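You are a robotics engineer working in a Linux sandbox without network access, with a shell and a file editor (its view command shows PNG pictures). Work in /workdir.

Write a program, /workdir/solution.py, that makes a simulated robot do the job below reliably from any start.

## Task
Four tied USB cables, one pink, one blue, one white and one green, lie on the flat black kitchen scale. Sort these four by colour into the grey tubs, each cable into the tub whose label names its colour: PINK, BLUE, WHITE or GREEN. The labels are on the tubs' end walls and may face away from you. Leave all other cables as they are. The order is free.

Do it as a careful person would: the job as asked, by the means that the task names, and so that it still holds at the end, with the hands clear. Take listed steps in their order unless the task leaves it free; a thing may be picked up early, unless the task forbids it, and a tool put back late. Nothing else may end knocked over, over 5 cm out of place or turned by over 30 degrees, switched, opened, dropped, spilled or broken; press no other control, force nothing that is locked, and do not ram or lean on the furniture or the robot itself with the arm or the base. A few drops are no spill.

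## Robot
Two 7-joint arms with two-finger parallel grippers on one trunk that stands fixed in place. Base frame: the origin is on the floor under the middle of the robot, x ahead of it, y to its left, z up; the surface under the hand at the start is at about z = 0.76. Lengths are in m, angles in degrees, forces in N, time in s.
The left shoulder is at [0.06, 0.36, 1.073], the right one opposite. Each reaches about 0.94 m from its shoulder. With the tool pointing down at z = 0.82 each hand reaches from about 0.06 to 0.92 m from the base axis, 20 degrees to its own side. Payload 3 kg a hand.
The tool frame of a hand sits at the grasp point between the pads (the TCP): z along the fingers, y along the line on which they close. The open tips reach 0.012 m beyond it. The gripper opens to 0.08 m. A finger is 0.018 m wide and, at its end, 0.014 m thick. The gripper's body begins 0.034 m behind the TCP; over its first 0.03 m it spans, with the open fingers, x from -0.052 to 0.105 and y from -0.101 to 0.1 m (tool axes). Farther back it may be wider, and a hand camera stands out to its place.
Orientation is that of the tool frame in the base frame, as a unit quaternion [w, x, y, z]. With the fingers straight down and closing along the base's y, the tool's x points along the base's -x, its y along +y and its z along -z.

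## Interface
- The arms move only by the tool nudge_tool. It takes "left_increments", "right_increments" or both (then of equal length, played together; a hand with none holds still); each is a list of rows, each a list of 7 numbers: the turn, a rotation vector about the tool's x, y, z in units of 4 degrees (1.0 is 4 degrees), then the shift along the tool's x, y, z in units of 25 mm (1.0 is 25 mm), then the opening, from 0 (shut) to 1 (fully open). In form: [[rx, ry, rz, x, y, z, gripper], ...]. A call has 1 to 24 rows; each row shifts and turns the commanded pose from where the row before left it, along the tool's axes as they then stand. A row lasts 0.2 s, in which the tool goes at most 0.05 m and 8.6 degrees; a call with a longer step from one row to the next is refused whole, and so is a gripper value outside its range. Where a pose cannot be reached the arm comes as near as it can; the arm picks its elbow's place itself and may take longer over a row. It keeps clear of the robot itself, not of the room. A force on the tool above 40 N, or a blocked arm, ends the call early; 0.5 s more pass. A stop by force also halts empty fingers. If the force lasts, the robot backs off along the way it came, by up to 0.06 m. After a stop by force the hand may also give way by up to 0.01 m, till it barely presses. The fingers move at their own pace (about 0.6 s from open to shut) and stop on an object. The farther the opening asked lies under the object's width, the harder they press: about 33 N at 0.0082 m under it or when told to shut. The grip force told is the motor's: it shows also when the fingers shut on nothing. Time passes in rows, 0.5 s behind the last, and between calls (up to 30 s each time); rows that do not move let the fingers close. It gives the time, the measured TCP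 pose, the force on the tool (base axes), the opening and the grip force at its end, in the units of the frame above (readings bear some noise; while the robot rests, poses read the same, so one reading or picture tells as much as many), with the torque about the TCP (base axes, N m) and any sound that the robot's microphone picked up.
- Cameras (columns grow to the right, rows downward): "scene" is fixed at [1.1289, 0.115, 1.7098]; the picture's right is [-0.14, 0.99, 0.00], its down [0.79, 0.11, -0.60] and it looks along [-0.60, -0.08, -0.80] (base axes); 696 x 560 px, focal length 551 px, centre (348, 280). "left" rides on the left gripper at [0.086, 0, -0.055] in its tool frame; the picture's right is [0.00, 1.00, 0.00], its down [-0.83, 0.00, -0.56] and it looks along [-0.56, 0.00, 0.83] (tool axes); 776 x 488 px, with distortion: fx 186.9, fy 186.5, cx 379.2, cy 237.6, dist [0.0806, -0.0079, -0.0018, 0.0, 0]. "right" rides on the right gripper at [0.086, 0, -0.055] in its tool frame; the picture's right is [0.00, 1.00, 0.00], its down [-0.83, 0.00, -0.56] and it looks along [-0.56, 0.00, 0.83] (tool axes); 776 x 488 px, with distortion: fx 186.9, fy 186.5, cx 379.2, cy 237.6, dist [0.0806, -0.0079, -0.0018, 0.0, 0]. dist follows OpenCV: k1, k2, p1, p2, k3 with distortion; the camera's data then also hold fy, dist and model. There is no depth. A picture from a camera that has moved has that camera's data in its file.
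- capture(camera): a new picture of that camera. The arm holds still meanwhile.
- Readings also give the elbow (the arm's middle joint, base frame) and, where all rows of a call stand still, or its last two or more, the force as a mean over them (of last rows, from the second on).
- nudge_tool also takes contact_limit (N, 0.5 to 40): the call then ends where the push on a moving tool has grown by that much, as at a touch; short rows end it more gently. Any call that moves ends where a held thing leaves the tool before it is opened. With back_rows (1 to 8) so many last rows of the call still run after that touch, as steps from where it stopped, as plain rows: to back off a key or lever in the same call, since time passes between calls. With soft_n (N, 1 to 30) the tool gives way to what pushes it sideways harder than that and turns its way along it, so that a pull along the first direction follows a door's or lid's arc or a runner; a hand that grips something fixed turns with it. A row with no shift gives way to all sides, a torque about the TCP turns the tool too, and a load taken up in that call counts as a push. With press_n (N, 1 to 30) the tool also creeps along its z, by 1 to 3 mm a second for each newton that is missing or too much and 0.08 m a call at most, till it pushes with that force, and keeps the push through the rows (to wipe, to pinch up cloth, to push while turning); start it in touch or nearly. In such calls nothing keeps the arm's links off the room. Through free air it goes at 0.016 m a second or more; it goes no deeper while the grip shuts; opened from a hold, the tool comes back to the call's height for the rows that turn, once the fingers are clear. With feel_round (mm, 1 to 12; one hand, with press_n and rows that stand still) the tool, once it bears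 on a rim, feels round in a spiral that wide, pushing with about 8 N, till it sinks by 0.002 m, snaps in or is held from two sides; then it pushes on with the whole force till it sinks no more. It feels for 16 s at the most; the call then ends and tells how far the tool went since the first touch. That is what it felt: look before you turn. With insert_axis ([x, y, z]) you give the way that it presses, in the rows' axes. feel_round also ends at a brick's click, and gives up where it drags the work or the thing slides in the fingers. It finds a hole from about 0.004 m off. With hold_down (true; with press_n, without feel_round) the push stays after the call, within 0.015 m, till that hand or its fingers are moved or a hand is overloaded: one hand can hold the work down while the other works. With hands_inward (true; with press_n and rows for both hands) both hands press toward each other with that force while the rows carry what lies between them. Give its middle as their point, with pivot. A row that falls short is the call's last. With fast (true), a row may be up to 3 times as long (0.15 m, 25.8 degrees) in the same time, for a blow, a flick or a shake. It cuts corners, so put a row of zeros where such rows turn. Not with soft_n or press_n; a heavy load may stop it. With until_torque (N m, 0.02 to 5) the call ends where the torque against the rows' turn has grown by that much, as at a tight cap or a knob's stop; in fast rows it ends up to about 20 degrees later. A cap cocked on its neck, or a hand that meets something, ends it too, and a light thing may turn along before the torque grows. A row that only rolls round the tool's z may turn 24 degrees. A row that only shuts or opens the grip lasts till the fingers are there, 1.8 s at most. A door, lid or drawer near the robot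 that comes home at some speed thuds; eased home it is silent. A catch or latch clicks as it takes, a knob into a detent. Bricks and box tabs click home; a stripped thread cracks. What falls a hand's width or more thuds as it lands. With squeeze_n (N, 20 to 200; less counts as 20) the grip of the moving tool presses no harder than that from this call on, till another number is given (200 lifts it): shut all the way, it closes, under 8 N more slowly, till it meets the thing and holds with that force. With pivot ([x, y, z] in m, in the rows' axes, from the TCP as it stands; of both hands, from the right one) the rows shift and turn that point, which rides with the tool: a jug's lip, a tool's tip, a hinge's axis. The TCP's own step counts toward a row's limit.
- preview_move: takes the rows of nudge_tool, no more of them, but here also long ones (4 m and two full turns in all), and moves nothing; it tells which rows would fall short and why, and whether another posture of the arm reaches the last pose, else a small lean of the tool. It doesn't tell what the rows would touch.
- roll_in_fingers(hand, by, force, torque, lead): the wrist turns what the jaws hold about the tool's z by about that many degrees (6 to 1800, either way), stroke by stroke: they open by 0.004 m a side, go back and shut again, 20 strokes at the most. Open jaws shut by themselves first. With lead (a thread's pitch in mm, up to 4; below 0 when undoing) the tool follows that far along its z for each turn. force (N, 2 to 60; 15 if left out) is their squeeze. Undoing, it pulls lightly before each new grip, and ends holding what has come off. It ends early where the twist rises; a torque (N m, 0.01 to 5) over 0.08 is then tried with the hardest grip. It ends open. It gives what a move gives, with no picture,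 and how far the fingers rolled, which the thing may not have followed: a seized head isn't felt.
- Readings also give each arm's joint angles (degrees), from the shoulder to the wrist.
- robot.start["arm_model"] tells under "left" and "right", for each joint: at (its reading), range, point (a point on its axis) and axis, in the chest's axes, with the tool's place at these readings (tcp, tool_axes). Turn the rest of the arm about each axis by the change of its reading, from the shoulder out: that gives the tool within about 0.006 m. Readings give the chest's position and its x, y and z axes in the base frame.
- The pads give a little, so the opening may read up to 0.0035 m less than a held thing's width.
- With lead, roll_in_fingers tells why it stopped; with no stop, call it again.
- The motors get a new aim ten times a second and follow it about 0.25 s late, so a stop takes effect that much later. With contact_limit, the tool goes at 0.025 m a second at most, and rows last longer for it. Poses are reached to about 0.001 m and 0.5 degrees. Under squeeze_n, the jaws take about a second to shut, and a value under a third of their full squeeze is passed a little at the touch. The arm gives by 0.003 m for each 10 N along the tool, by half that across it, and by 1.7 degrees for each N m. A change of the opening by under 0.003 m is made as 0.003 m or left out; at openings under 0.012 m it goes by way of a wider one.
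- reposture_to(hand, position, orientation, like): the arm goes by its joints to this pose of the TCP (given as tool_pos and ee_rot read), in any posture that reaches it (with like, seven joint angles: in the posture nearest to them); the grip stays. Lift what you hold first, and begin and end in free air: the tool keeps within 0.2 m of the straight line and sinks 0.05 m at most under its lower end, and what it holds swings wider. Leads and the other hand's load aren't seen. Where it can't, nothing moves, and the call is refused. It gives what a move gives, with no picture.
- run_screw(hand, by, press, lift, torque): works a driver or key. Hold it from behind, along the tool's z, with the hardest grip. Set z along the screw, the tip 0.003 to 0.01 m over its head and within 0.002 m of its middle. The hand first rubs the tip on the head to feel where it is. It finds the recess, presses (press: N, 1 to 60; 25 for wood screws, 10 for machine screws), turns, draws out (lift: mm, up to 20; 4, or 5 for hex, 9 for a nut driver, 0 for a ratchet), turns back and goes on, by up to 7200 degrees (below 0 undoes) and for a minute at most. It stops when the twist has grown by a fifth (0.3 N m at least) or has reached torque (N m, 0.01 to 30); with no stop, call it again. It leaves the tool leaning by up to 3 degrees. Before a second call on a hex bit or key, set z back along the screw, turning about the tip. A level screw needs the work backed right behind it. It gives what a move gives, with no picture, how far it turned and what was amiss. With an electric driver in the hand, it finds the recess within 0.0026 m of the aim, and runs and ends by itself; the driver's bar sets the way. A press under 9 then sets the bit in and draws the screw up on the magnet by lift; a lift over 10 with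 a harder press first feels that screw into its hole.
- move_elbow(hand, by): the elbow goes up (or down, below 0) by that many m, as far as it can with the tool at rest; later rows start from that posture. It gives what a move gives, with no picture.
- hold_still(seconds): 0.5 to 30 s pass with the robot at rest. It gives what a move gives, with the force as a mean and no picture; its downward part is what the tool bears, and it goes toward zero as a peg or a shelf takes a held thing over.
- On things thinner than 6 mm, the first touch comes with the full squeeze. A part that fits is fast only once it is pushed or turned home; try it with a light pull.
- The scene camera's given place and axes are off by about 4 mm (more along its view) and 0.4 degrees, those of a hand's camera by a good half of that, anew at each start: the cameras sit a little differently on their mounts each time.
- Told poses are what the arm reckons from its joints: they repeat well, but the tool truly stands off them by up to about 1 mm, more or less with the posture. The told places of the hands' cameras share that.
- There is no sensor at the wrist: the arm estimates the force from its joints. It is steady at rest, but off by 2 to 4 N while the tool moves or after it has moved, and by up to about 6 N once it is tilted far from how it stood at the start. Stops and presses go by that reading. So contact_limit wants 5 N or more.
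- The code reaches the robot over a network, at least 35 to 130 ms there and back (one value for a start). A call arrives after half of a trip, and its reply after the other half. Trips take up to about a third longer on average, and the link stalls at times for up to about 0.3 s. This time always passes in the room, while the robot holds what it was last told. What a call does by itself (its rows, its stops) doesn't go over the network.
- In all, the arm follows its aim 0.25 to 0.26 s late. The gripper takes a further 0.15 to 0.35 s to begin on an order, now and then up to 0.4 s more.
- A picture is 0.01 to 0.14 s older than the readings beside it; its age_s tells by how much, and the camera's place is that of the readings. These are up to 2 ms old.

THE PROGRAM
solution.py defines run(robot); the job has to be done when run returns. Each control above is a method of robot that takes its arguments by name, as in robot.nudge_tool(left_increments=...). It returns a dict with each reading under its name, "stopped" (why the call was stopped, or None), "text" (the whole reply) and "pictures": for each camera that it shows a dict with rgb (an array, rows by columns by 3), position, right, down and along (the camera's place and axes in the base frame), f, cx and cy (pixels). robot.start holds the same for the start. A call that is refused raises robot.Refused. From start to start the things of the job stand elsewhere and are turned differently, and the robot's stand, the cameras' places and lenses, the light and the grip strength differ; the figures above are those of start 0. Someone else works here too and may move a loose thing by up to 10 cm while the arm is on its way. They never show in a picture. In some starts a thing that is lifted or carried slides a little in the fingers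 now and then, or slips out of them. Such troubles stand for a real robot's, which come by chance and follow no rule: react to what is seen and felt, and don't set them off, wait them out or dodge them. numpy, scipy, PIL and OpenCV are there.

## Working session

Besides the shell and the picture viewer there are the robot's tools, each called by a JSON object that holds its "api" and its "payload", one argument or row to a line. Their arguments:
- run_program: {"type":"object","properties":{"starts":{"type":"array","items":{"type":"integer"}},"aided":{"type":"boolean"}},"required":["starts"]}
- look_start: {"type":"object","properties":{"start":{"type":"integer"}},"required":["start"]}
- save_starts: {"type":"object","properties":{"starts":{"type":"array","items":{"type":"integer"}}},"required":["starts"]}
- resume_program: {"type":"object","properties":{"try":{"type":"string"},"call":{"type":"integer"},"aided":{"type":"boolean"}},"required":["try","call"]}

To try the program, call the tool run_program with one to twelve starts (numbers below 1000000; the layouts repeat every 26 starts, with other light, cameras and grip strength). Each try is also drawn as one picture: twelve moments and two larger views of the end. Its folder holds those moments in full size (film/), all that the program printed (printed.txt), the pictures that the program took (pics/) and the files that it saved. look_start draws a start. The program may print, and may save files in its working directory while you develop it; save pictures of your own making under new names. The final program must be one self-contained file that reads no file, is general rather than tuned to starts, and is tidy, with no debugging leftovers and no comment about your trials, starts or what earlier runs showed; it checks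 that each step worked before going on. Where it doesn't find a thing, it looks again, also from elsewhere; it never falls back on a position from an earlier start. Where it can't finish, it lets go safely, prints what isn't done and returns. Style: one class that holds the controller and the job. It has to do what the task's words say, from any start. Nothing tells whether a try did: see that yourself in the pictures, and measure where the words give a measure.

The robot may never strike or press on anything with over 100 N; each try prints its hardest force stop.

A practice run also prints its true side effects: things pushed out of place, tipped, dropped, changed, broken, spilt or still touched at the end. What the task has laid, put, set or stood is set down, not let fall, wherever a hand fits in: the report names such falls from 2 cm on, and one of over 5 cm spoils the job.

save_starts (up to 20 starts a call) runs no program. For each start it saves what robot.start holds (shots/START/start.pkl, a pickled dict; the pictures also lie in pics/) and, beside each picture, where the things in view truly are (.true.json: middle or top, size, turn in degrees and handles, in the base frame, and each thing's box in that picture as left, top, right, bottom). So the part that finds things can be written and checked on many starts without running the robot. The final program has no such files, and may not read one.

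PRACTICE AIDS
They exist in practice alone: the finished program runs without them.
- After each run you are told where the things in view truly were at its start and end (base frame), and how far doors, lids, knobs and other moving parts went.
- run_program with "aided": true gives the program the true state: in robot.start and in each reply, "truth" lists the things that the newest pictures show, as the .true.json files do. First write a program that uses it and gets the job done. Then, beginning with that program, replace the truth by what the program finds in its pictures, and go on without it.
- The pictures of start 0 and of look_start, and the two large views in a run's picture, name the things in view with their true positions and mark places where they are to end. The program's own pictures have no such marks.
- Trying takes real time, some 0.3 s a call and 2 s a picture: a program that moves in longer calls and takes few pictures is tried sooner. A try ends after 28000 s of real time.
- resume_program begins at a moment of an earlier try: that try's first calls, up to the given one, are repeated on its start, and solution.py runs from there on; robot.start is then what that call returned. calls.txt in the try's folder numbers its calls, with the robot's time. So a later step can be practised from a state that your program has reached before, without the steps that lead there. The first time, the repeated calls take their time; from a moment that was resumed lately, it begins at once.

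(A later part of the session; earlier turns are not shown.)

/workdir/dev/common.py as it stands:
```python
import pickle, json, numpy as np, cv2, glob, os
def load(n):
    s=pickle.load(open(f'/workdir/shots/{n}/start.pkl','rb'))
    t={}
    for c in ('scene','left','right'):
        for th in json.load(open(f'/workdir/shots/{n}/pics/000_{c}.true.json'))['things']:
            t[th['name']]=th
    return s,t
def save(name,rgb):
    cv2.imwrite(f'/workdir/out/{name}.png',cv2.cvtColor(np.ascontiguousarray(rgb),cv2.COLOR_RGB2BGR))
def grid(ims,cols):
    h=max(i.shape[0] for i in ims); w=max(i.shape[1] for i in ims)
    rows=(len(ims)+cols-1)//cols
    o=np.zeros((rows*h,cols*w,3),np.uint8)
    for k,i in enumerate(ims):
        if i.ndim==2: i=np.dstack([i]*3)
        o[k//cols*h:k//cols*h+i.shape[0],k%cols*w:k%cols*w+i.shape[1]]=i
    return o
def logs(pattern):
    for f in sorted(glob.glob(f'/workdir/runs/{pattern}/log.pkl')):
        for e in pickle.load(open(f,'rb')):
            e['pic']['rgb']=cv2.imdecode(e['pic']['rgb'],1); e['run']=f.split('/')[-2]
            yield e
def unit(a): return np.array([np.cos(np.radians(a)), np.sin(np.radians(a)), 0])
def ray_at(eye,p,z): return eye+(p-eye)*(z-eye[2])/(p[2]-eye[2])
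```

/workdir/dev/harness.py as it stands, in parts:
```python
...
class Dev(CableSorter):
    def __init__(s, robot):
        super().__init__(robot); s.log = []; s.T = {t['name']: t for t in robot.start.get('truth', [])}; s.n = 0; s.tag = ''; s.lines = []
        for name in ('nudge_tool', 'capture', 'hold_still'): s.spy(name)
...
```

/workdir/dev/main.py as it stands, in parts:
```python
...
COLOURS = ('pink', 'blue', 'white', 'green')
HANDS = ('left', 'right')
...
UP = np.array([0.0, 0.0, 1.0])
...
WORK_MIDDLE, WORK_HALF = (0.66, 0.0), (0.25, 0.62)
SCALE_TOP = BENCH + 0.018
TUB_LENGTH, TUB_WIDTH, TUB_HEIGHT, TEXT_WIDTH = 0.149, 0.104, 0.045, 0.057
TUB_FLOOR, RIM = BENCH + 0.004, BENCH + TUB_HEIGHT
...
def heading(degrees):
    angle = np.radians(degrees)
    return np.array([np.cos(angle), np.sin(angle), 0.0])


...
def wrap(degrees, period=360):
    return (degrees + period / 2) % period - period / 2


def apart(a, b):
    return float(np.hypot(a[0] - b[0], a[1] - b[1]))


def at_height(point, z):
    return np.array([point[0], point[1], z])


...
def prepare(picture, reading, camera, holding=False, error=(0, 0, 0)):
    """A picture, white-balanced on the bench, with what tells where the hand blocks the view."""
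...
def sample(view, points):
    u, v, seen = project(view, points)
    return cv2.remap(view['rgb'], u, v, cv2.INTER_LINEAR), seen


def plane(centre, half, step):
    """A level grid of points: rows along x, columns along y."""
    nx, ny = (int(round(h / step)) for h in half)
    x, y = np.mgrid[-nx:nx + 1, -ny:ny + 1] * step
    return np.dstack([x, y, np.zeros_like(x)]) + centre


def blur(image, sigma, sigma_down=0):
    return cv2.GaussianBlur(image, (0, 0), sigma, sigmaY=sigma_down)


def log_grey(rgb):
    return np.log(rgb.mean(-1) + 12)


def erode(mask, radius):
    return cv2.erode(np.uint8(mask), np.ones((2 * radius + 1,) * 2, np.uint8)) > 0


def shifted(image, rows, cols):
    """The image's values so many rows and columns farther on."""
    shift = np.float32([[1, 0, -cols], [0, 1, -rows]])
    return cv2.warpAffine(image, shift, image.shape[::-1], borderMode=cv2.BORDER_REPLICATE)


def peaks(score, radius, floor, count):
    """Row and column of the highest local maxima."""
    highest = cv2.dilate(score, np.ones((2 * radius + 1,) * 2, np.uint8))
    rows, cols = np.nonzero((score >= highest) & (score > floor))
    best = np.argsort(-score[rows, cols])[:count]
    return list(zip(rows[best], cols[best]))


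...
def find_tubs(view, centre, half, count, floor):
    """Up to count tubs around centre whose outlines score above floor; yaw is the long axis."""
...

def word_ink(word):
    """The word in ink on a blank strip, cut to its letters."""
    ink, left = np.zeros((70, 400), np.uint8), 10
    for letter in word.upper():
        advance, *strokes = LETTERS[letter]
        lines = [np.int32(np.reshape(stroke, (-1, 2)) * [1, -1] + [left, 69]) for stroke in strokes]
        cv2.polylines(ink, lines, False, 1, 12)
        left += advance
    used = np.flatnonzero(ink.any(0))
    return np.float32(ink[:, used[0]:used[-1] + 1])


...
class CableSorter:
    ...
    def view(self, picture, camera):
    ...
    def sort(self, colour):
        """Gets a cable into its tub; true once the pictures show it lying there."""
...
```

View /workdir/out/z.png

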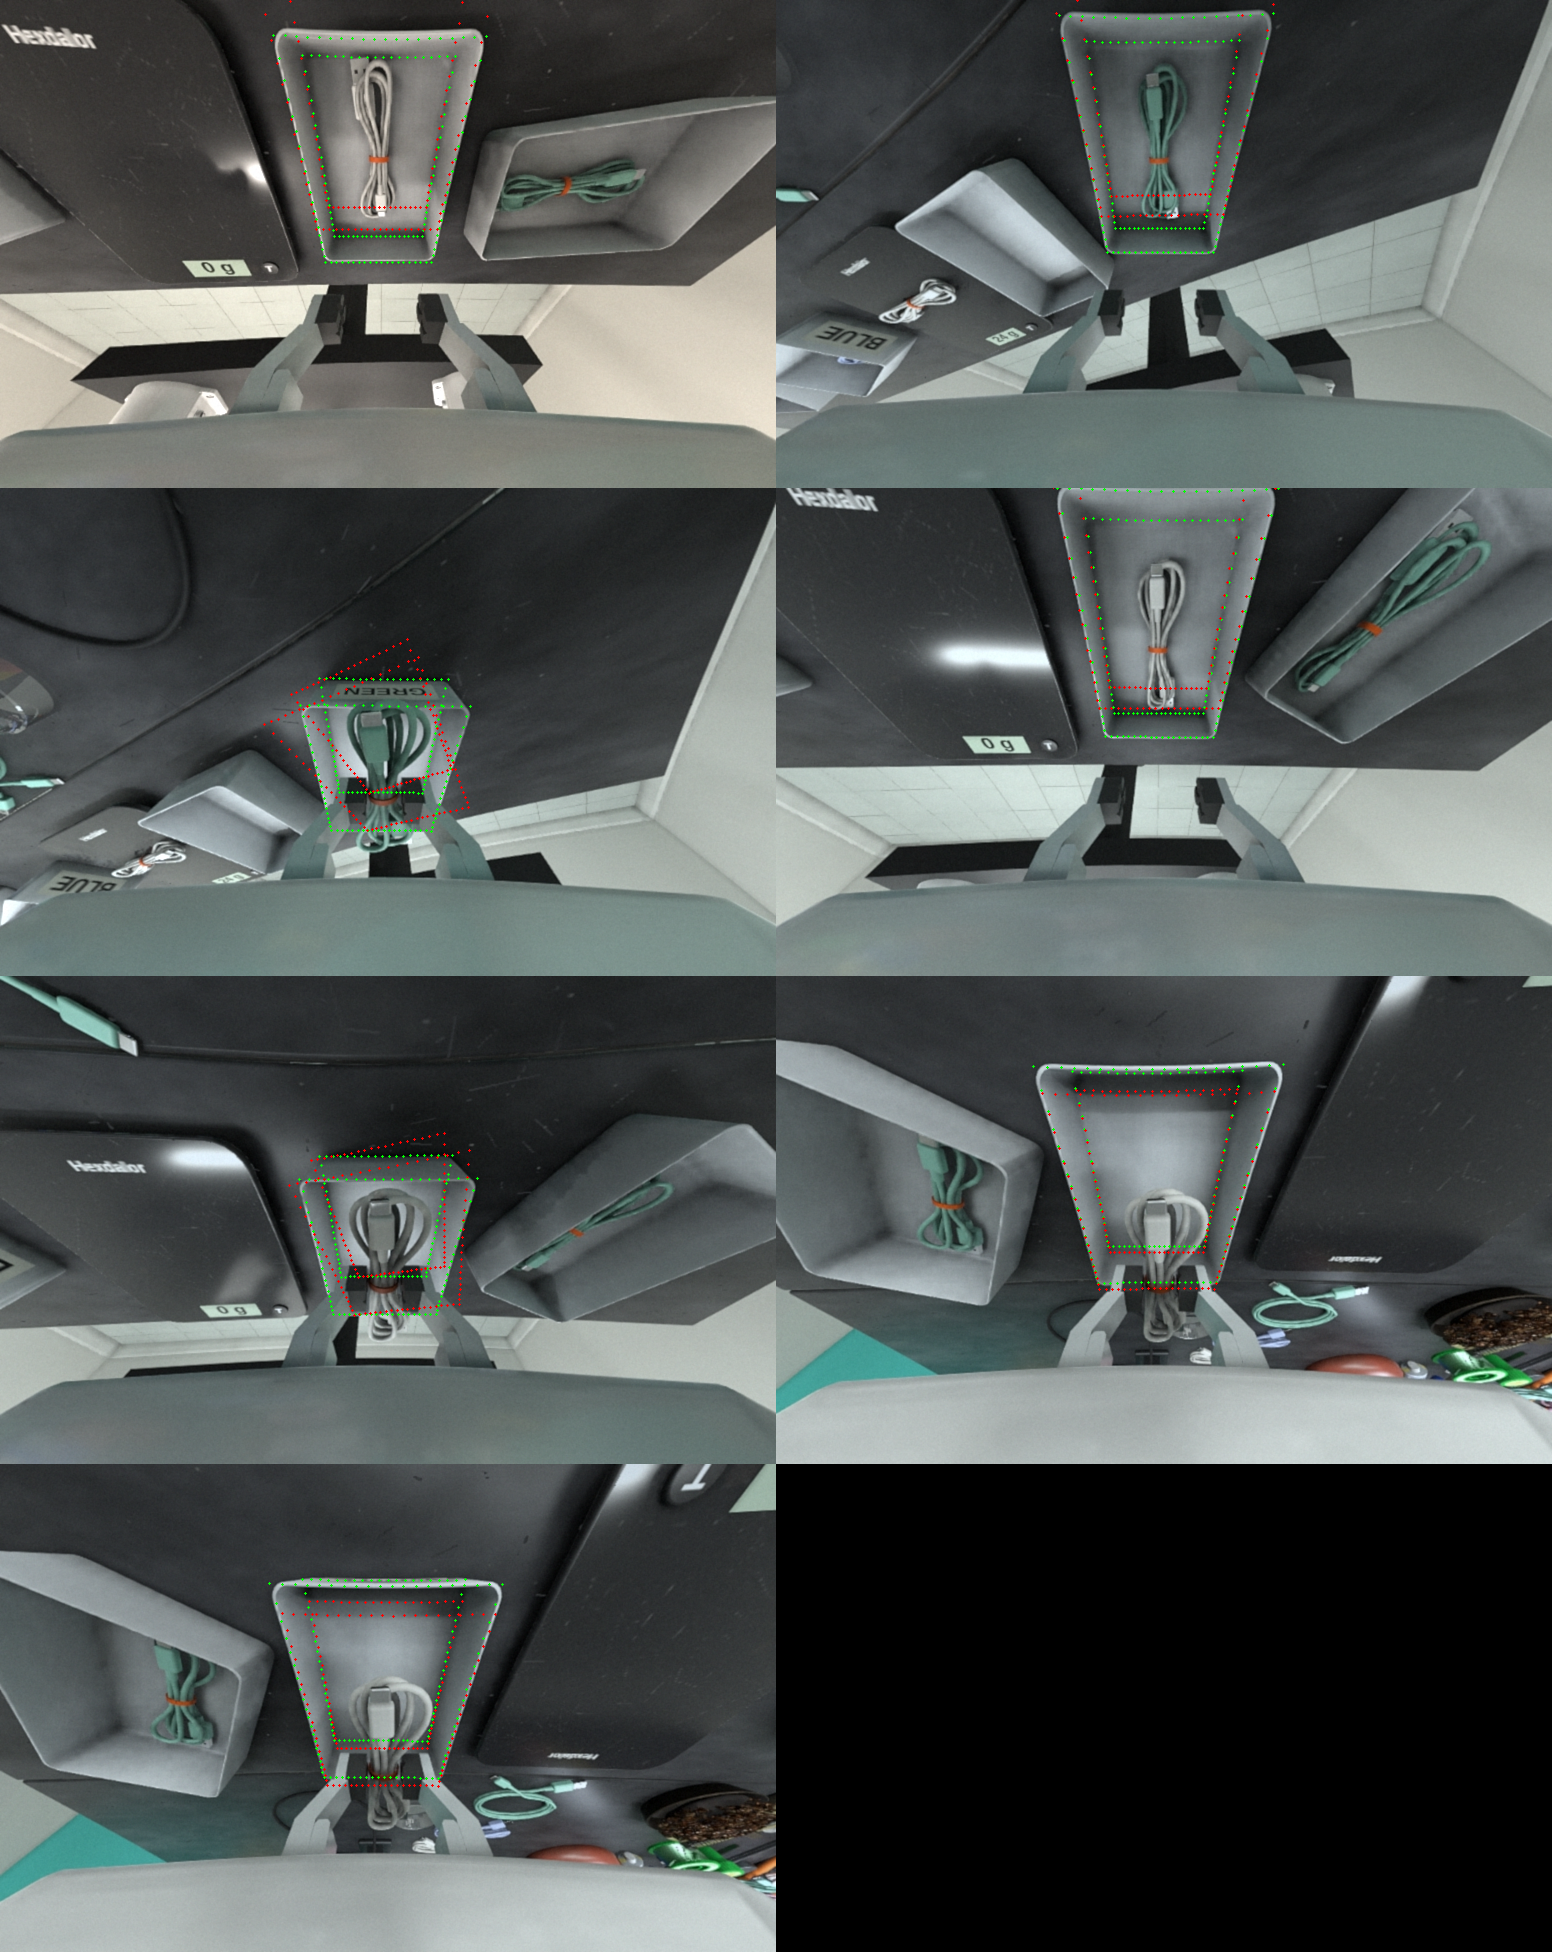

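```bash
cd /workdir/dev; cat > tubset.py <<'E'
from common import *; from main import *; import sys
D=pickle.load(open('D.pkl','rb')); S=[]; cnt={}
for e in logs('00[4-9]*'):
    if e['cam']=='scene': continue
    n=int(e['run'].split('start')[1])
    hold=e.get('holding',e['tag'][0]=='overtub'); err=e['error'] if 'error' in e else D[n,e['cam']]
    V=prepare(e['pic'],e['read'],e['cam'],hold,err)
    tubs=[x for k,x in e['truth'].items() if 'tub' in k]
    if not tubs: continue
    aim=(V['position']+V['tcp'])/2 if e['tag'][0]!='label' else V['tcp']+(V['tcp']-V['position'])*.5
    x=min(tubs,key=lambda x:apart(x['centre'],aim))
    if apart(x['centre'],aim)>.075: continue
    key=(e['run'],e['tag'][0],x['name'],round(V['tcp'][2],2)); cnt[key]=cnt.get(key,0)+1
    if cnt[key]>(3 if e['run']=='005_start6' else 1): continue
    V['rgb']=np.uint8(V['rgb'].clip(0,255))
    S.append((f"{e['run']} {e.get('n','')} {e['tag'][0]} z{V['tcp'][2]:.2f} {x['name'][11:]}",V,x,tubs))
print(len(S)); pickle.dump(S,open('tubset.pkl','wb'))
E
python3 tubset.py; cat > t15.py <<'E'
from common import *; import main as M; from main import *; import sys,time
from multiprocessing import Pool
S=pickle.load(open('tubset.pkl','rb')); D=pickle.load(open('D.pkl','rb'))
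def one(k):
    name,V,x,tubs=S[k]; V=dict(V,rgb=np.float32(V['rgb']))
    f=M.find_tubs(V,np.add(x['centre'],[.0011,-.0008,0]),(.12,.12),3,0.2)
    f=[t for t in f if all(apart(t.place,o['centre'])>.05 for o in tubs if o is not x)]
    good=[t for t in f if apart(t.place,x['centre'])<.007 and abs(wrap(t.yaw-x['yaw']-90,180))<5]
    bad=[t for t in f if not any(t is g for g in good)]
    return name,max([t.score for t in good],default=0),max([t.score for t in bad],default=0),apart(good[0].place,x['centre']) if good else min([apart(t.place,x['centre']) for t in f],default=1)
def far(n):
    s,t=load(n); out=[]
    for h in HANDS:
        V=prepare(s['pictures'][h],s,h,False,D[n,h]); f=M.find_tubs(V,WORK_MIDDLE,WORK_HALF,6,.3)
        T=[t['tub marked '+c.upper()] for c in COLOURS]; own=T[:2] if h=='left' else T[2:]
        g=[max([u.score for u in f if apart(u.place,x['centre'])<.008 and abs(wrap(u.yaw-x['yaw']-90,180))<6],default=0) for x in own]
        out.append((min(g),max([u.score for u in f if all(apart(u.place,x['centre'])>.025 for x in T)],default=0)))
    return out
if __name__=='__main__':
    cv2.setNumThreads(1); t0=time.time()
    with Pool(2) as p: R=p.map(one,range(len(S))); F=np.array(sum(p.map(far,range(0,26,1 if 'all' in sys.argv else 3)),[]))
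    g=np.array([r[1] for r in R]); b=np.array([r[2] for r in R]); e=np.array([r[3] for r in R if r[1]])
    print('close true',np.percentile(g,[0,2,5,10,50]).round(2),'false',np.percentile(b,[90,95,98,100]).round(2),'lost',(g<=b).sum(),'/',len(R),'err',np.percentile(e*1e3,[50,95,100]).round(1))
    print('far true',np.sort(F[:,0])[:4].round(2),'false',np.sort(F[:,1])[-4:].round(2),round(time.time()-t0))
    for r in sorted(R,key=lambda r:r[1]-r[2])[:10]: print(r[0],round(r[1],2),round(r[2],2),round(r[3]*1e3))
E
python3 t15.py
```

```text
Traceback (most recent call last):
  File "/workdir/dev/tubset.py", line 6, in <module>
    hold=e.get('holding',e['tag'][0]=='overtub'); err=e['error'] if 'error' in e else D[n,e['cam']]
                         ~~~~~~~~^^^
IndexError: string index out of range
Traceback (most recent call last):
  File "/workdir/dev/t15.py", line 3, in <module>
    S=pickle.load(open('tubset.pkl','rb')); D=pickle.load(open('D.pkl','rb'))
                  ~~~~^^^^^^^^^^^^^^^^^^^
FileNotFoundError: [Errno 2] No such file or directory: 'tubset.pkl'
```

```bash
cd /workdir/dev; sed -i "s/if e\['cam'\]=='scene': continue/if e['cam']=='scene' or not e['tag']: continue/" tubset.py; sed -i "s/s.tag = ''; s.lines/s.tag = ('survey', ''); s.lines/" harness.py; python3 tubset.py; python3 t15.py
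```

```text
146
close true [0.   0.   0.   0.56 0.78] false [0.55 0.65 0.72 0.79] lost 14 / 146 err [1.4 3.5 5. ]
far true [0.81 0.82 0.82 0.85] false [0.5  0.51 0.55 0.6 ] 39
005_start21 191 overtub z0.96 WHITE 0 0.79 22
005_start6 117 overtub z0.96 WHITE 0 0.78 19
005_start6 119 overtub z0.85 WHITE 0 0.78 9
005_start21 180 locate z0.89 WHITE 0 0.72 34
005_start6 106 locate z0.89 WHITE 0 0.71 33
004_start2  placed z0.87 BLUE 0 0.69 17
005_start6 66 locate z0.89 GREEN 0 0.66 42
005_start21 78 locate z0.89 GREEN 0 0.66 36
005_start6 68 locate z0.84 GREEN 0 0.62 20
004_start7  placed z0.87 BLUE 0 0.57 22
```

```bash
cd /workdir/dev; cat > t16.py <<'E'
from common import *; from main import *; import sys
S=pickle.load(open('tubset.pkl','rb')); ims=[]
keys=sys.argv[1:]
for k,(name,V,x,tubs) in enumerate(S):
    if any(name.startswith(q) for q in keys):
        V=dict(V,rgb=np.float32(V['rgb'])); g=plane(0*UP,(.1,.075),.0005); a=x['yaw']+90
        if heading(a)@(V['tcp']-V['position'])<0: a+=180
        P=at_height(x['centre'],RIM)+g[...,:1]*heading(a)+g[...,1:2]*heading(a+90)
        im,seen=sample(V,P); im=np.uint8((im.clip(0,255)/255)**.7*255*(.6+.4*seen[...,None])).copy()
        for sx in(-1,1):
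            for sy in(-1,1): cv2.circle(im,(int(150+sy*104),int(200+sx*149)),1,(255,0,0),-1)
        cv2.putText(im,name[4:],(2,12),0,.4,(255,255,0)); ims.append(im)
save('z',grid(ims,5))
E
python3 t16.py "005_start21 191" "005_start6 117" "005_start6 119" "005_start21 180" "005_start6 106" "004_start2  placed z0.87 BLUE" "005_start6 66" "005_start6 68" "004_start7  placed z0.87 BLUE" "004_start14  label z0.85 BLUE" "004_start1  overtub" "004_start8  label z0.85 PINK"
```

```text
(no output)
```

View /workdir/out/z.png

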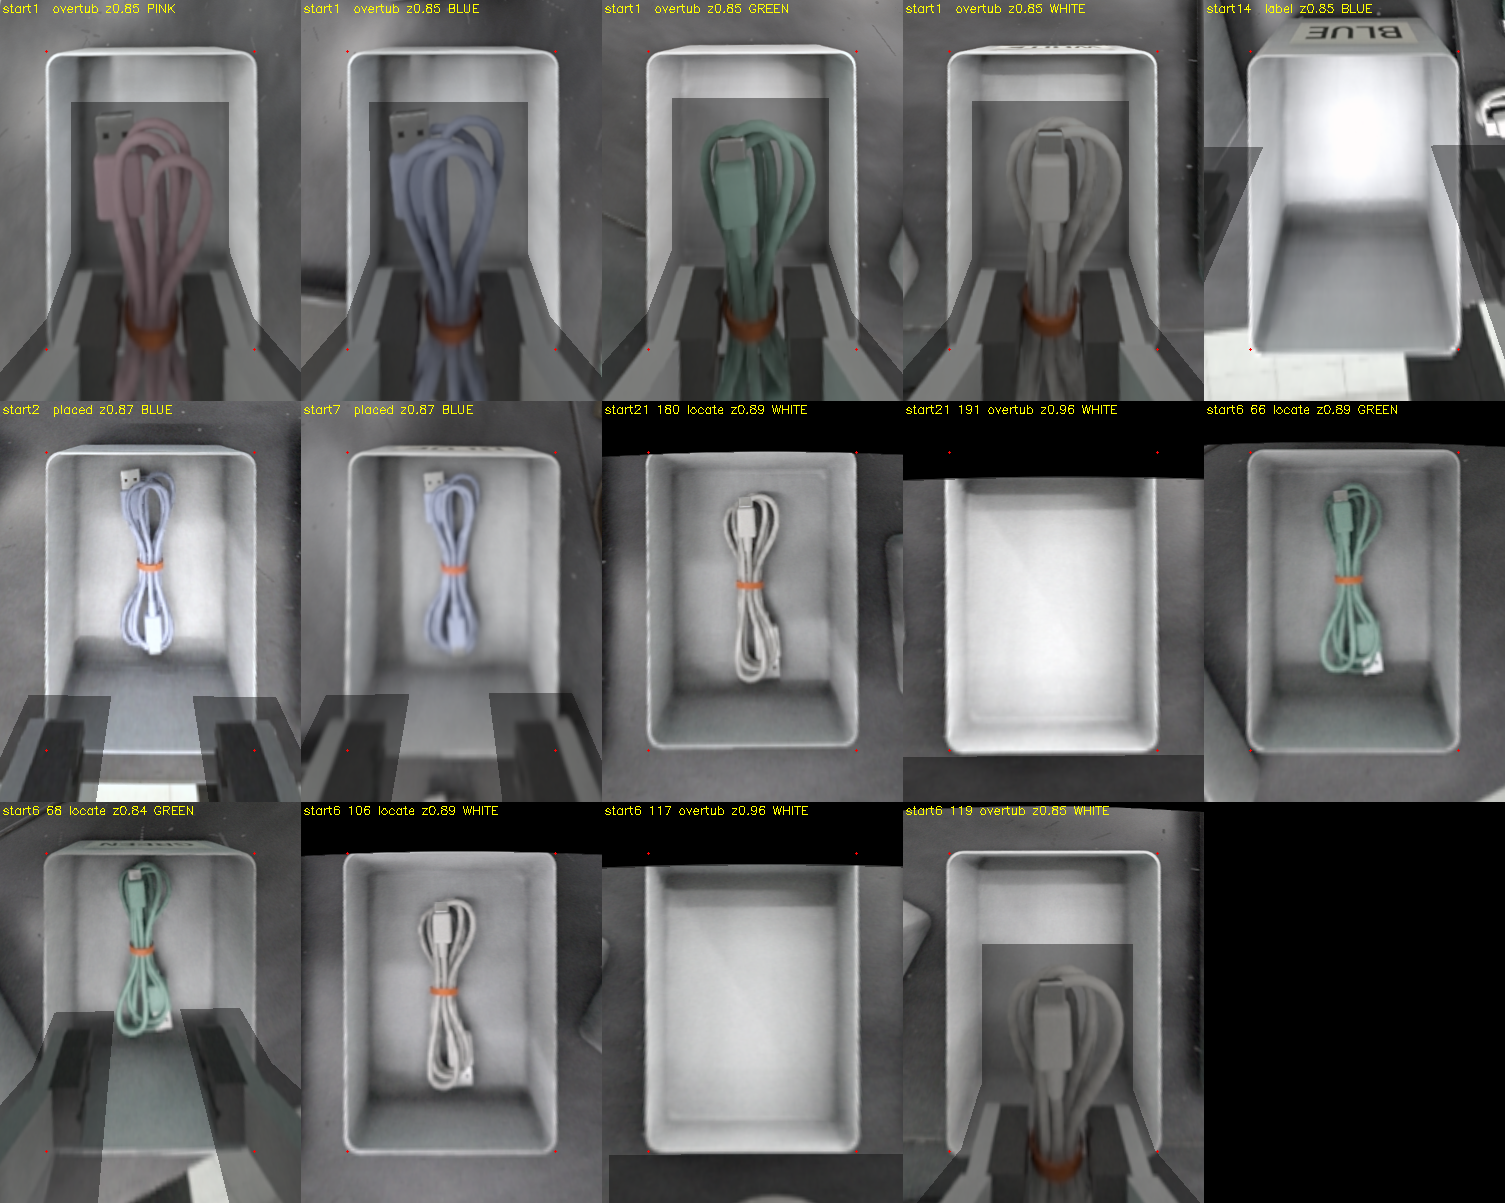

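```bash
cd /workdir/dev; cat > t17.py <<'E'
from common import *; import main as M; from main import *; import sys,time,t15
from multiprocessing import Pool
P=dict(over=0.,dark=.6,rpen=.3,step=.003,rb=0.,dk=.35,ot=(0.002,0.006,0.010),rw=.08)
def match_tubs(view, centre, half, step, yaws, count):
    margin = int(0.115 / step)
    grid = plane(at_height(centre, RIM), np.add(half, margin * step), step)
    (rim, seen), (foot, foot_seen) = sample(view, grid), sample(view, grid - TUB_HEIGHT * UP)
    seen, foot_seen = erode(seen, 3), erode(foot_seen, 3)
    rim, foot = blur(log_grey(rim), 0.7), blur(log_grey(foot), 1.2)
    dark = np.clip((view['bench'] + P['dk'] - rim) / 0.25, 0, 1) * seen
    (rim_x, rim_y), (foot_x, foot_y) = np.gradient(blur(rim, 1.0)), np.gradient(foot)
    eye_x, eye_y = np.float32(np.moveaxis(view['position'][:2] - grid[..., :2], -1, 0))
    rows, cols = seen.shape[0] - 2 * margin, seen.shape[1] - 2 * margin
    scores = []
    for yaw in yaws:
        walls, shown, over = [], 0, []
        for turn in (0, 90, 180, 270):
            normal, along = heading(yaw + turn), heading(yaw + turn + 90)
            nx, ny = float(normal[0]), float(normal[1])
            beside = np.maximum(shifted(rim, 2.5 * nx, 2.5 * ny), shifted(rim, -2.5 * nx, -2.5 * ny))
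            ridge = np.clip((rim - beside) / P['rw'], 0, 1)
            drop = np.clip(-(nx * rim_x + ny * rim_y) / 0.12, -1, 1)
            foot_drop = np.clip(-(nx * foot_x + ny * foot_y) / 0.08, -1, 1) * foot_seen
            near = 0.5 * (np.maximum(np.abs(drop), ridge) + foot_drop)
            evidence = np.where(nx * eye_x + ny * eye_y > 0, near, np.maximum(drop, ridge - P['rpen']))
            edge = np.maximum(drop, ridge) * seen
            evidence = (evidence + P['rb']*ridge - P['dark'] * shifted(dark, -0.022 / step * nx, -0.022 / step * ny)) * seen
            out, span = (TUB_WIDTH, TUB_LENGTH) if turn % 180 else (TUB_LENGTH, TUB_WIDTH)
            def at(image,t):
                i, j = np.rint((normal * out / 2 + along * t)[:2] / step).astype(int) + margin
                return image[i:i + rows, j:j + cols]
            total, weight = np.float32(1.2), np.float32(2)
            for t in np.linspace(0.011 - span / 2, span / 2 - 0.011, 20):
                total = total + at(evidence,t)
                weight = weight + at(seen,t)
            walls.append(total / weight)
            if turn%180: over.append([sum(at(edge,s*(span/2+t)) for t in P['ot'])/len(P['ot']) for s in ((-1,1) if turn==90 else (1,-1))])
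            shown = shown + np.minimum((weight - 2) / 8, 1)
        o=np.max(np.mean(over,0),0)
        scores.append(0.75 * np.mean(walls, 0) + 0.25 * np.min(walls, 0) - 0.25 * np.maximum(3 - shown, 0)-P['over']*o)
    best, turn = np.max(scores, 0), np.argmax(scores, 0)
    return [Thing(place=grid[i + margin, j + margin], yaw=yaws[turn[i, j]], score=float(best[i, j]))
            for i, j in peaks(best, int(0.04 / step), -np.inf, count)]
M.match_tubs=match_tubs
def ev(verbose=0,**kw):
    old=dict(P); P.update(kw); t0=time.time(); S=t15.S
    with Pool(2) as p: R=p.map(t15.one,range(len(S))); F=np.array(sum(p.map(t15.far,range(0,26,5)),[]))
    g=np.array([r[1] for r in R]); b=np.array([r[2] for r in R]); e=np.array([r[3] for r in R if r[1]])
    print(kw,'\n  close true',np.percentile(g,[0,2,5,10,50]).round(2),'false',np.percentile(b,[90,95,98,100]).round(2),'lost',(g<=b).sum(),'err',np.percentile(e*1e3,[50,95,100]).round(1),'far true',np.sort(F[:,0])[:2].round(2),'false',np.sort(F[:,1])[-2:].round(2),round(time.time()-t0))
    for r in sorted(R,key=lambda r:r[1]-r[2])[:verbose]: print('    ',r[0],round(r[1],2),round(r[2],2),round(r[3]*1e3))
    P.update(old)
if __name__=='__main__':
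    cv2.setNumThreads(1)
    for a in sys.argv[1:]: eval('ev('+a+')')
E
python3 t17.py "over=.3" "over=.3,dark=.3" "over=.3,dark=0.3,rpen=0" "over=.3,dark=0.3,rpen=0,rb=.2,verbose=8" "over=.3,dark=0,rpen=0" "over=.3,dk=.2,rpen=0"
```

```text
{'over': 0.3} 
  close true [0.   0.   0.   0.   0.73] false [0.49 0.54 0.68 0.78] lost 18 err [1.4 3.3 4.2] far true [0.64 0.69] false [0.49 0.5 ] 43
{'over': 0.3, 'dark': 0.3} 
  close true [0.   0.   0.   0.24 0.75] false [0.53 0.59 0.69 0.78] lost 15 err [1.4 3.5 4.2] far true [0.64 0.69] false [0.51 0.51] 39
{'over': 0.3, 'dark': 0.3, 'rpen': 0} 
  close true [0.   0.   0.   0.67 0.78] false [0.55 0.59 0.71 0.79] lost 11 err [1.4 3.5 4.2] far true [0.68 0.7 ] false [0.51 0.53] 37
{'over': 0.3, 'dark': 0.3, 'rpen': 0, 'rb': 0.2} 
  close true [0.   0.   0.69 0.74 0.83] false [0.55 0.6  0.62 0.82] lost 6 err [1.4 3.  4.7] far true [0.73 0.74] false [0.52 0.52] 35
     005_start21 191 overtub z0.96 WHITE 0 0.82 18
     005_start6 117 overtub z0.96 WHITE 0 0.79 18
     004_start2  placed z0.87 GREEN 0 0.62 49
     005_start6 108 locate z0.83 WHITE 0 0.6 36
     005_start21 182 locate z0.84 WHITE 0 0.59 47
     004_start14  label z0.85 BLUE 0 0.54 72
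     004_start3  label z0.85 BLUE 0.66 0.5 1
     004_start2  overtub z0.85 GREEN 0.72 0.55 1
{'over': 0.3, 'dark': 0, 'rpen': 0} 
  close true [0.   0.   0.   0.71 0.79] false [0.6  0.65 0.75 0.79] lost 11 err [1.4 3.5 4.7] far true [0.68 0.7 ] false [0.57 0.6 ] 36
{'over': 0.3, 'dk': 0.2, 'rpen': 0} 
  close true [0.   0.   0.   0.64 0.78] false [0.54 0.61 0.72 0.79] lost 13 err [1.4 3.5 4.7] far true [0.68 0.7 ] false [0.51 0.51] 38
```

```bash
cd /workdir/dev; cat > t18.py <<'E'
from common import *; import main as M; from main import *; import sys,time,t15
from multiprocessing import Pool
P=dict(sq=.04,neg=.0,rough=.002,ys=3,inset=.0005,r=.008,s1=.6,s2=2.,prior=.3,out=2.,w=0.25,fine=.001,minw=0.)
def outline(yaw,step,grow,n):
    a=np.radians(np.arange(0,360,10)+5.); r=P['r']
    corners=np.sign([np.cos(a),np.sin(a)]).T*(np.array([TUB_LENGTH,TUB_WIDTH])/2-r)+(r+grow)*np.array([np.cos(a),np.sin(a)]).T
    pts=corners@np.array([heading(yaw)[:2],heading(yaw+90)[:2]])/step+n
    im=np.zeros((2*n+1,2*n+1),np.uint8); cv2.polylines(im,[np.int32(np.rint(pts[:,::-1]*16))],True,255,1,cv2.LINE_AA,4)
    return np.float32(im)/im.sum()
def match_tubs(view,centre,half,step,yaws,count):
    n=int(.097/step); grid=plane(at_height(centre,RIM),np.add(half,n*step),step)
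    rgb,seen=sample(view,grid); grey=log_grey(rgb); seen=np.float32(erode(seen,2))
    line=np.tanh((blur(grey,P['s1'])-blur(grey,P['s2']))/P['sq'])*seen
    scores=[]
    for yaw in yaws:
        rim=np.float32(outline(yaw,step,-P['inset'],n)); t=rim
        if P['neg']: t=np.float32((rim-P['neg']*outline(yaw,step,P['out']*step,n))/(1+P['neg']))
        shown=cv2.matchTemplate(seen,rim,cv2.TM_CCORR)
        scores.append(cv2.matchTemplate(line,t,cv2.TM_CCORR)/(P['w']+(1-P['w'])*shown))
    best,turn=np.max(scores,0),np.argmax(scores,0)
    return [Thing(place=grid[i+n,j+n],yaw=yaws[turn[i,j]],score=float(best[i,j])) for i,j in peaks(best,int(.012/step),-np.inf,count)]
def find_tubs(view,centre,half,count,floor):
    tubs=[]
    for rough in match_tubs(view,centre,half,P['rough'],np.arange(0,180,P['ys']),count+3):
        t,=match_tubs(view,rough.place,(.004,.004),P['fine'],rough.yaw+np.arange(-2,2.1,1),1); tubs.append(t)
    return [t for t in tubs if t.score>floor]
M.find_tubs=find_tubs
def ev(verbose=0,far=0,**kw):
    old=dict(P); P.update(kw); t0=time.time(); S=t15.S
    with Pool(2) as p: R=p.map(t15.one,range(len(S))); F=np.array(sum(p.map(t15.far,range(0,26,5)),[])) if far else np.zeros((2,2))
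    g=np.array([r[1] for r in R]); b=np.array([r[2] for r in R]); e=np.array([r[3] for r in R if r[1]])
    print(kw,'\n  close true',np.percentile(g,[0,2,5,10,50]).round(2),'false',np.percentile(b,[50,90,95,98,100]).round(2),'lost',(g<=b).sum(),'err',np.percentile(e*1e3,[50,95,100]).round(1),'far true',np.sort(F[:,0])[:2].round(2),'false',np.sort(F[:,1])[-2:].round(2),round(time.time()-t0))
    for r in sorted(R,key=lambda r:r[1]-r[2])[:verbose]: print('    ',r[0],round(r[1],2),round(r[2],2),round(r[3]*1e3))
    P.update(old)
if __name__=='__main__':
    cv2.setNumThreads(1)
    for a in sys.argv[1:]: eval('ev('+a+')')
E
python3 t18.py "verbose=8,far=1" "neg=.6,verbose=5"
```

```text
{} 
  close true [0.   0.53 0.71 0.78 0.88] false [0.61 0.73 0.75 0.77 0.81] lost 3 err [0.9 2.2 3.2] far true [0.75 0.78] false [0.64 0.67] 29
     004_start2  overtub z0.85 WHITE 0 0.76 12
     004_start2  overtub z0.85 PINK 0 0.71 10
     004_start2  overtub z0.85 BLUE 0 0.59 11
     005_start6 108 locate z0.83 WHITE 0.59 0.57 2
     004_start1  overtub z0.85 WHITE 0.88 0.79 1
     004_start4  overtub z0.85 WHITE 0.89 0.79 1
     005_start21 191 overtub z0.96 WHITE 0.91 0.81 1
     005_start6 131 locate z0.84 WHITE 0.71 0.59 2
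{'neg': 0.6} 
  close true [0.47 0.47 0.5  0.53 0.71] false [0.53 0.66 0.67 0.68 0.76] lost 0 err [1.9 4.2 6.1] far true [0. 0.] false [0. 0.] 22
     004_start5  label z0.85 PINK 0.47 0.46 3
     005_start21 12 label z0.85 BLUE 0.56 0.51 2
     004_start4  overtub z0.85 WHITE 0.81 0.76 3
     004_start3  label z0.85 BLUE 0.54 0.49 1
     005_start6 137 locate z0.89 GREEN 0.67 0.62 1
```

```bash
cd /workdir/dev; python3 t16.py "004_start2  overtub" "005_start6 108" "004_start1  overtub z0.85 WHITE" "004_start4  overtub z0.85 WHITE" "005_start6 131" "004_start2  label z0.85 P" "004_start2  placed z0.87 P"; python3 t18.py "neg=.25,verbose=4" "sq=.025" "sq=.07" "rough=.0015,fine=.00075,ys=2,verbose=4" "s2=1.4,sq=.03,verbose=4" "inset=0.001,verbose=4" "w=.1"
```

```text
{'neg': 0.25} 
  close true [0.51 0.55 0.6  0.64 0.79] false [0.56 0.68 0.7  0.73 0.77] lost 0 err [1.2 2.6 3.4] far true [0. 0.] false [0. 0.] 17
     005_start6 108 locate z0.83 WHITE 0.51 0.45 3
     004_start4  overtub z0.85 WHITE 0.83 0.77 2
     004_start2  overtub z0.85 WHITE 0.79 0.73 1
     005_start21 191 overtub z0.96 WHITE 0.82 0.76 1
{'sq': 0.025} 
  close true [0.   0.   0.67 0.78 0.89] false [0.64 0.77 0.79 0.81 0.83] lost 6 err [1.1 2.3 3.2] far true [0. 0.] false [0. 0.] 19
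{'sq': 0.07} 
  close true [0.57 0.66 0.68 0.73 0.85] false [0.58 0.68 0.7  0.73 0.8 ] lost 0 err [0.9 2.2 3.2] far true [0. 0.] false [0. 0.] 16
{'rough': 0.0015, 'fine': 0.00075, 'ys': 2} 
  close true [0.   0.53 0.65 0.73 0.87] false [0.59 0.69 0.71 0.75 0.78] lost 1 err [0.9 2.  3. ] far true [0. 0.] false [0. 0.] 41
     004_start5  overtub z0.85 PINK 0 0.76 7
     005_start6 139 locate z0.83 GREEN 0.53 0.48 1
     005_start6 108 locate z0.83 WHITE 0.53 0.47 1
     005_start6 88 locate z0.84 GREEN 0.52 0.44 2
{'s2': 1.4, 'sq': 0.03} 
  close true [0.   0.52 0.6  0.67 0.82] false [0.56 0.67 0.69 0.73 0.77] lost 1 err [0.9 2.2 3.2] far true [0. 0.] false [0. 0.] 18
     004_start2  overtub z0.85 BLUE 0 0.56 12
     005_start6 108 locate z0.83 WHITE 0.48 0.42 2
     005_start6 88 locate z0.84 GREEN 0.52 0.43 2
     004_start14  label z0.85 GREEN 0.59 0.5 2
{'inset': 0.001} 
  close true [0.   0.55 0.62 0.68 0.84] false [0.6  0.72 0.75 0.78 0.81] lost 2 err [1.2 2.8 5. ] far true [0. 0.] false [0. 0.] 17
     004_start5  overtub z0.85 PINK 0 0.78 7
     004_start2  overtub z0.85 PINK 0 0.71 9
     005_start6 108 locate z0.83 WHITE 0.52 0.52 5
     005_start21 182 locate z0.84 WHITE 0.55 0.52 3
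{'w': 0.1} 
  close true [0.   0.   0.7  0.81 0.92] false [0.65 0.81 0.81 0.84 0.89] lost 5 err [0.9 2.2 3.2] far true [0. 0.] false [0. 0.] 18
```

View /workdir/out/z.png

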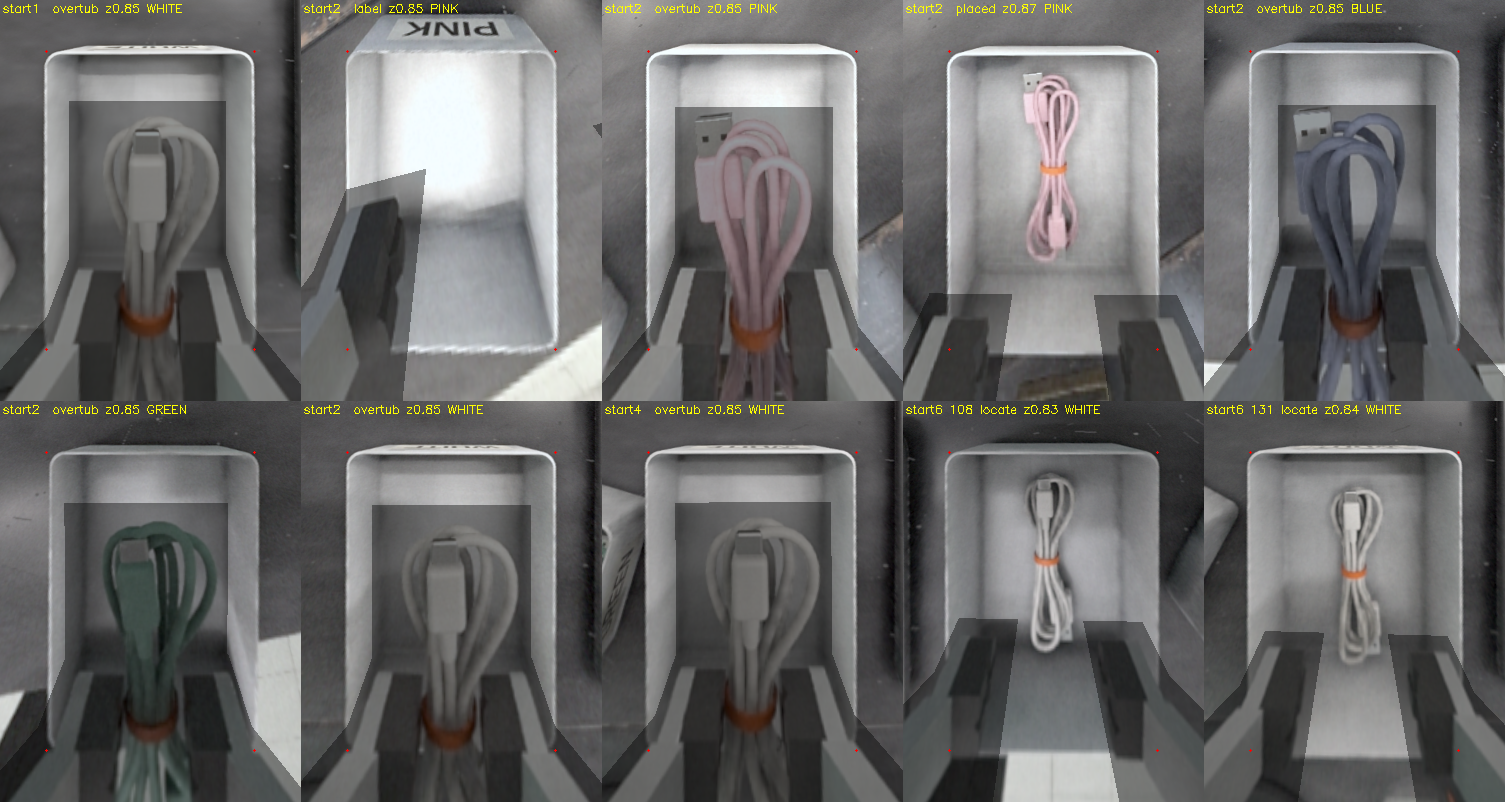

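```bash
cd /workdir/dev; python3 - <<'E'
s=open('main.py').read()
a=s.index("def match_tubs("); b=s.index("def word_ink(")
s=s[:a]+'''def rim_outline(yaw, step, radius):
    """A tub's rim as a thin line, seen from above in the middle of a square picture."""
    around = np.radians(np.arange(5, 360, 10))
    outward = np.column_stack([np.cos(around), np.sin(around)])
    points = np.sign(outward) * (np.array([TUB_LENGTH, TUB_WIDTH]) / 2 - TUB_CORNER) + (TUB_CORNER - 0.0005) * outward
    pixels = points @ np.array([heading(yaw), heading(yaw + 90)])[:, 1::-1] / step + radius
    outline = np.zeros((2 * radius + 1,) * 2, np.uint8)
    cv2.polylines(outline, [np.int32(np.rint(16 * pixels))], True, 255, 1, cv2.LINE_AA, 4)
    return np.float32(outline / outline.sum())


def match_rims(view, centre, half, step, yaws, count):
    """The poses within half of centre where a rim's outline runs best along bright lines in the view."""
    radius = int(0.095 / step)
    grid = plane(at_height(centre, RIM), np.add(half, radius * step), step)
    rgb, seen = sample(view, grid)
    grey, seen = log_grey(rgb), np.float32(erode(seen, 2))
    lines = np.tanh((blur(grey, 0.6) - blur(grey, 2.0)) / 0.07) * seen
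    scores = []
    for yaw in yaws:
        outline = rim_outline(yaw, step, radius)
        bright, shown = (cv2.matchTemplate(image, outline, cv2.TM_CCORR) for image in (lines, seen))
        scores.append(bright / (0.25 + 0.75 * shown))
    best, turn = np.max(scores, 0), np.argmax(scores, 0)
    return [Thing(place=grid[i + radius, j + radius], yaw=yaws[turn[i, j]], score=best[i, j], eye=view['position'])
            for i, j in peaks(best, int(0.025 / step), -1, count)]


def find_tubs(view, centre, half, count, floor):
    """Up to count tubs around centre whose rims score above floor; a tub's yaw is its long axis."""
    tubs = [match_rims(view, rough.place, (0.014, 0.014), 0.001, rough.yaw + np.arange(-3.0, 4), 1)[0]
            for rough in match_rims(view, centre, half, 0.002, np.arange(0.0, 180, 3), count)]
    return [tub for tub in tubs if tub.score > floor]


'''+s[b:]
a=s.index("def shifted("); b=s.index("def peaks(")
s=s[:a]+s[b:]
s=s.replace("TUB_LENGTH, TUB_WIDTH, TUB_HEIGHT, TEXT_WIDTH = 0.149, 0.104, 0.045, 0.057","TUB_LENGTH, TUB_WIDTH, TUB_HEIGHT, TUB_CORNER, TEXT_WIDTH = 0.149, 0.104, 0.045, 0.008, 0.057")
open('main.py','w').write(s)
s=open('t15.py').read()
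s+='''    K={}
    for r in R: K.setdefault(' '.join(r[0].split()[-3:-1])[:-1]+r[0].split()[-2][-1].replace('3','4'),[]).append(r[1:3])
    for k,v in K.items(): v=np.array(v); print(k,len(v),'true',np.sort(v[:,0])[:4].round(2),'false',np.sort(v[:,1])[-4:].round(2))
'''
open('t15.py','w').write(s)
E
python3 t15.py all
```

```text
close true [0.57 0.66 0.68 0.73 0.85] false [0.66 0.67 0.69 0.71] lost 0 / 146 err [0.9 2.2 3.2]
far true [0.41 0.44 0.46 0.48] false [0.6  0.6  0.61 0.61] 41
005_start6 108 locate z0.83 WHITE 0.57 0.51 2
004_start14  label z0.85 GREEN 0.63 0.49 2
005_start21 172 overtub z0.85 WHITE 0.85 0.69 3
005_start21 48 overtub z0.85 BLUE 0.88 0.71 1
005_start21 70 overtub z0.85 GREEN 0.84 0.66 2
005_start21 182 locate z0.84 WHITE 0.68 0.51 2
005_start6 131 locate z0.84 WHITE 0.67 0.49 2
005_start6 35 overtub z0.85 BLUE 0.83 0.65 1
004_start2  overtub z0.85 GREEN 0.76 0.58 2
004_start8  overtub z0.85 WHITE 0.84 0.66 1
overtub z0.85 46 true [0.76 0.76 0.8  0.8 ] false [0.69 0.69 0.7  0.71]
placed z0.87 32 true [0.76 0.77 0.78 0.8 ] false [0.55 0.55 0.56 0.56]
label z0.85 32 true [0.63 0.64 0.7  0.71] false [0.49 0.49 0.49 0.55]
locate z0.89 14 true [0.87 0.88 0.88 0.88] false [0.51 0.6  0.6  0.68]
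locate z0.84 17 true [0.57 0.66 0.66 0.66] false [0.52 0.52 0.54 0.59]
overtub z0.96 4 true [0.88 0.88 0.9  0.91] false [0.38 0.39 0.48 0.58]
overtub z0.97 1 true [0.88] false [0.48]
```

```bash
cd /workdir/dev; cat > t19.py <<'E'
from common import *; import main as M; from main import *; import sys,time
from multiprocessing import Pool
D=pickle.load(open('D.pkl','rb'))
def far(n):
    s,t=load(n); out=[]
    for h in HANDS+('scene',):
        V=prepare(s['pictures'][h],s,h,False,D.get((n,h),0*UP)); T=[t['tub marked '+c.upper()] for c in COLOURS]; own=T[:2] if h=='left' else T[2:] if h=='right' else T
        R=match_rims(V,WORK_MIDDLE,WORK_HALF,.002,np.arange(0.,180,3),14); row=[]
        for st in (.001,.0015,.002,.0025):
            f=[match_rims(V,r.place,(.014,.014),st,r.yaw+np.arange(-3.,4),1)[0] for r in R]
            tol=.008 if h!='scene' else .025
            g=[max([u.score for u in f if apart(u.place,x['centre'])<tol and abs(wrap(u.yaw-x['yaw']-90,180))<6],default=0) for x in own]
            row.append((min(g),max([u.score for u in f if all(apart(u.place,x['centre'])>.1 for x in T)],default=0),max([u.score for u in f if all(apart(u.place,x['centre'])>.025 for x in T)],default=0),max([min([apart(u.place,x['centre']) for u in f if u.score in g],default=0) for x in own])))
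        out.append(row)
    return out
if __name__=='__main__':
    cv2.setNumThreads(1); t0=time.time()
    with Pool(2) as p: F=np.array(p.map(far,range(26)))
    np.set_printoptions(precision=2,suppress=True)
    for k in range(4):
        print(k,'hand true',np.sort(F[:,:2,k,0].ravel())[:5],'false',np.sort(F[:,:2,k,1].ravel())[-3:],np.sort(F[:,:2,k,2].ravel())[-3:],'err',np.sort(F[:,:2,k,3].ravel())[-3:]*1e3,'scene',np.sort(F[:,2,k,0])[::5],np.sort(F[:,2,k,2])[-2:])
    print(time.time()-t0)
E
python3 t19.py
```

```text
0 hand true [0.41 0.44 0.46 0.48 0.48] false [0.6  0.61 0.61] [0.6  0.61 0.61] err [2.83 3.16 3.16] scene [0.44 0.6  0.68 0.75 0.83 0.86] [0.62 0.68]
1 hand true [0.55 0.64 0.65 0.65 0.68] false [0.63 0.63 0.63] [0.63 0.63 0.63] err [3.2  3.54 4.  ] scene [0.   0.66 0.71 0.76 0.8  0.83] [0.63 0.63]
2 hand true [0.6  0.69 0.75 0.76 0.76] false [0.63 0.63 0.64] [0.63 0.63 0.64] err [4.   4.12 5.66] scene [0.   0.64 0.7  0.75 0.79 0.83] [0.63 0.63]
3 hand true [0.62 0.71 0.75 0.75 0.77] false [0.64 0.65 0.66] [0.65 0.66 0.66] err [4.61 5.41 5.66] scene [0.   0.62 0.67 0.71 0.76 0.83] [0.64 0.73]
74.94347643852234
```

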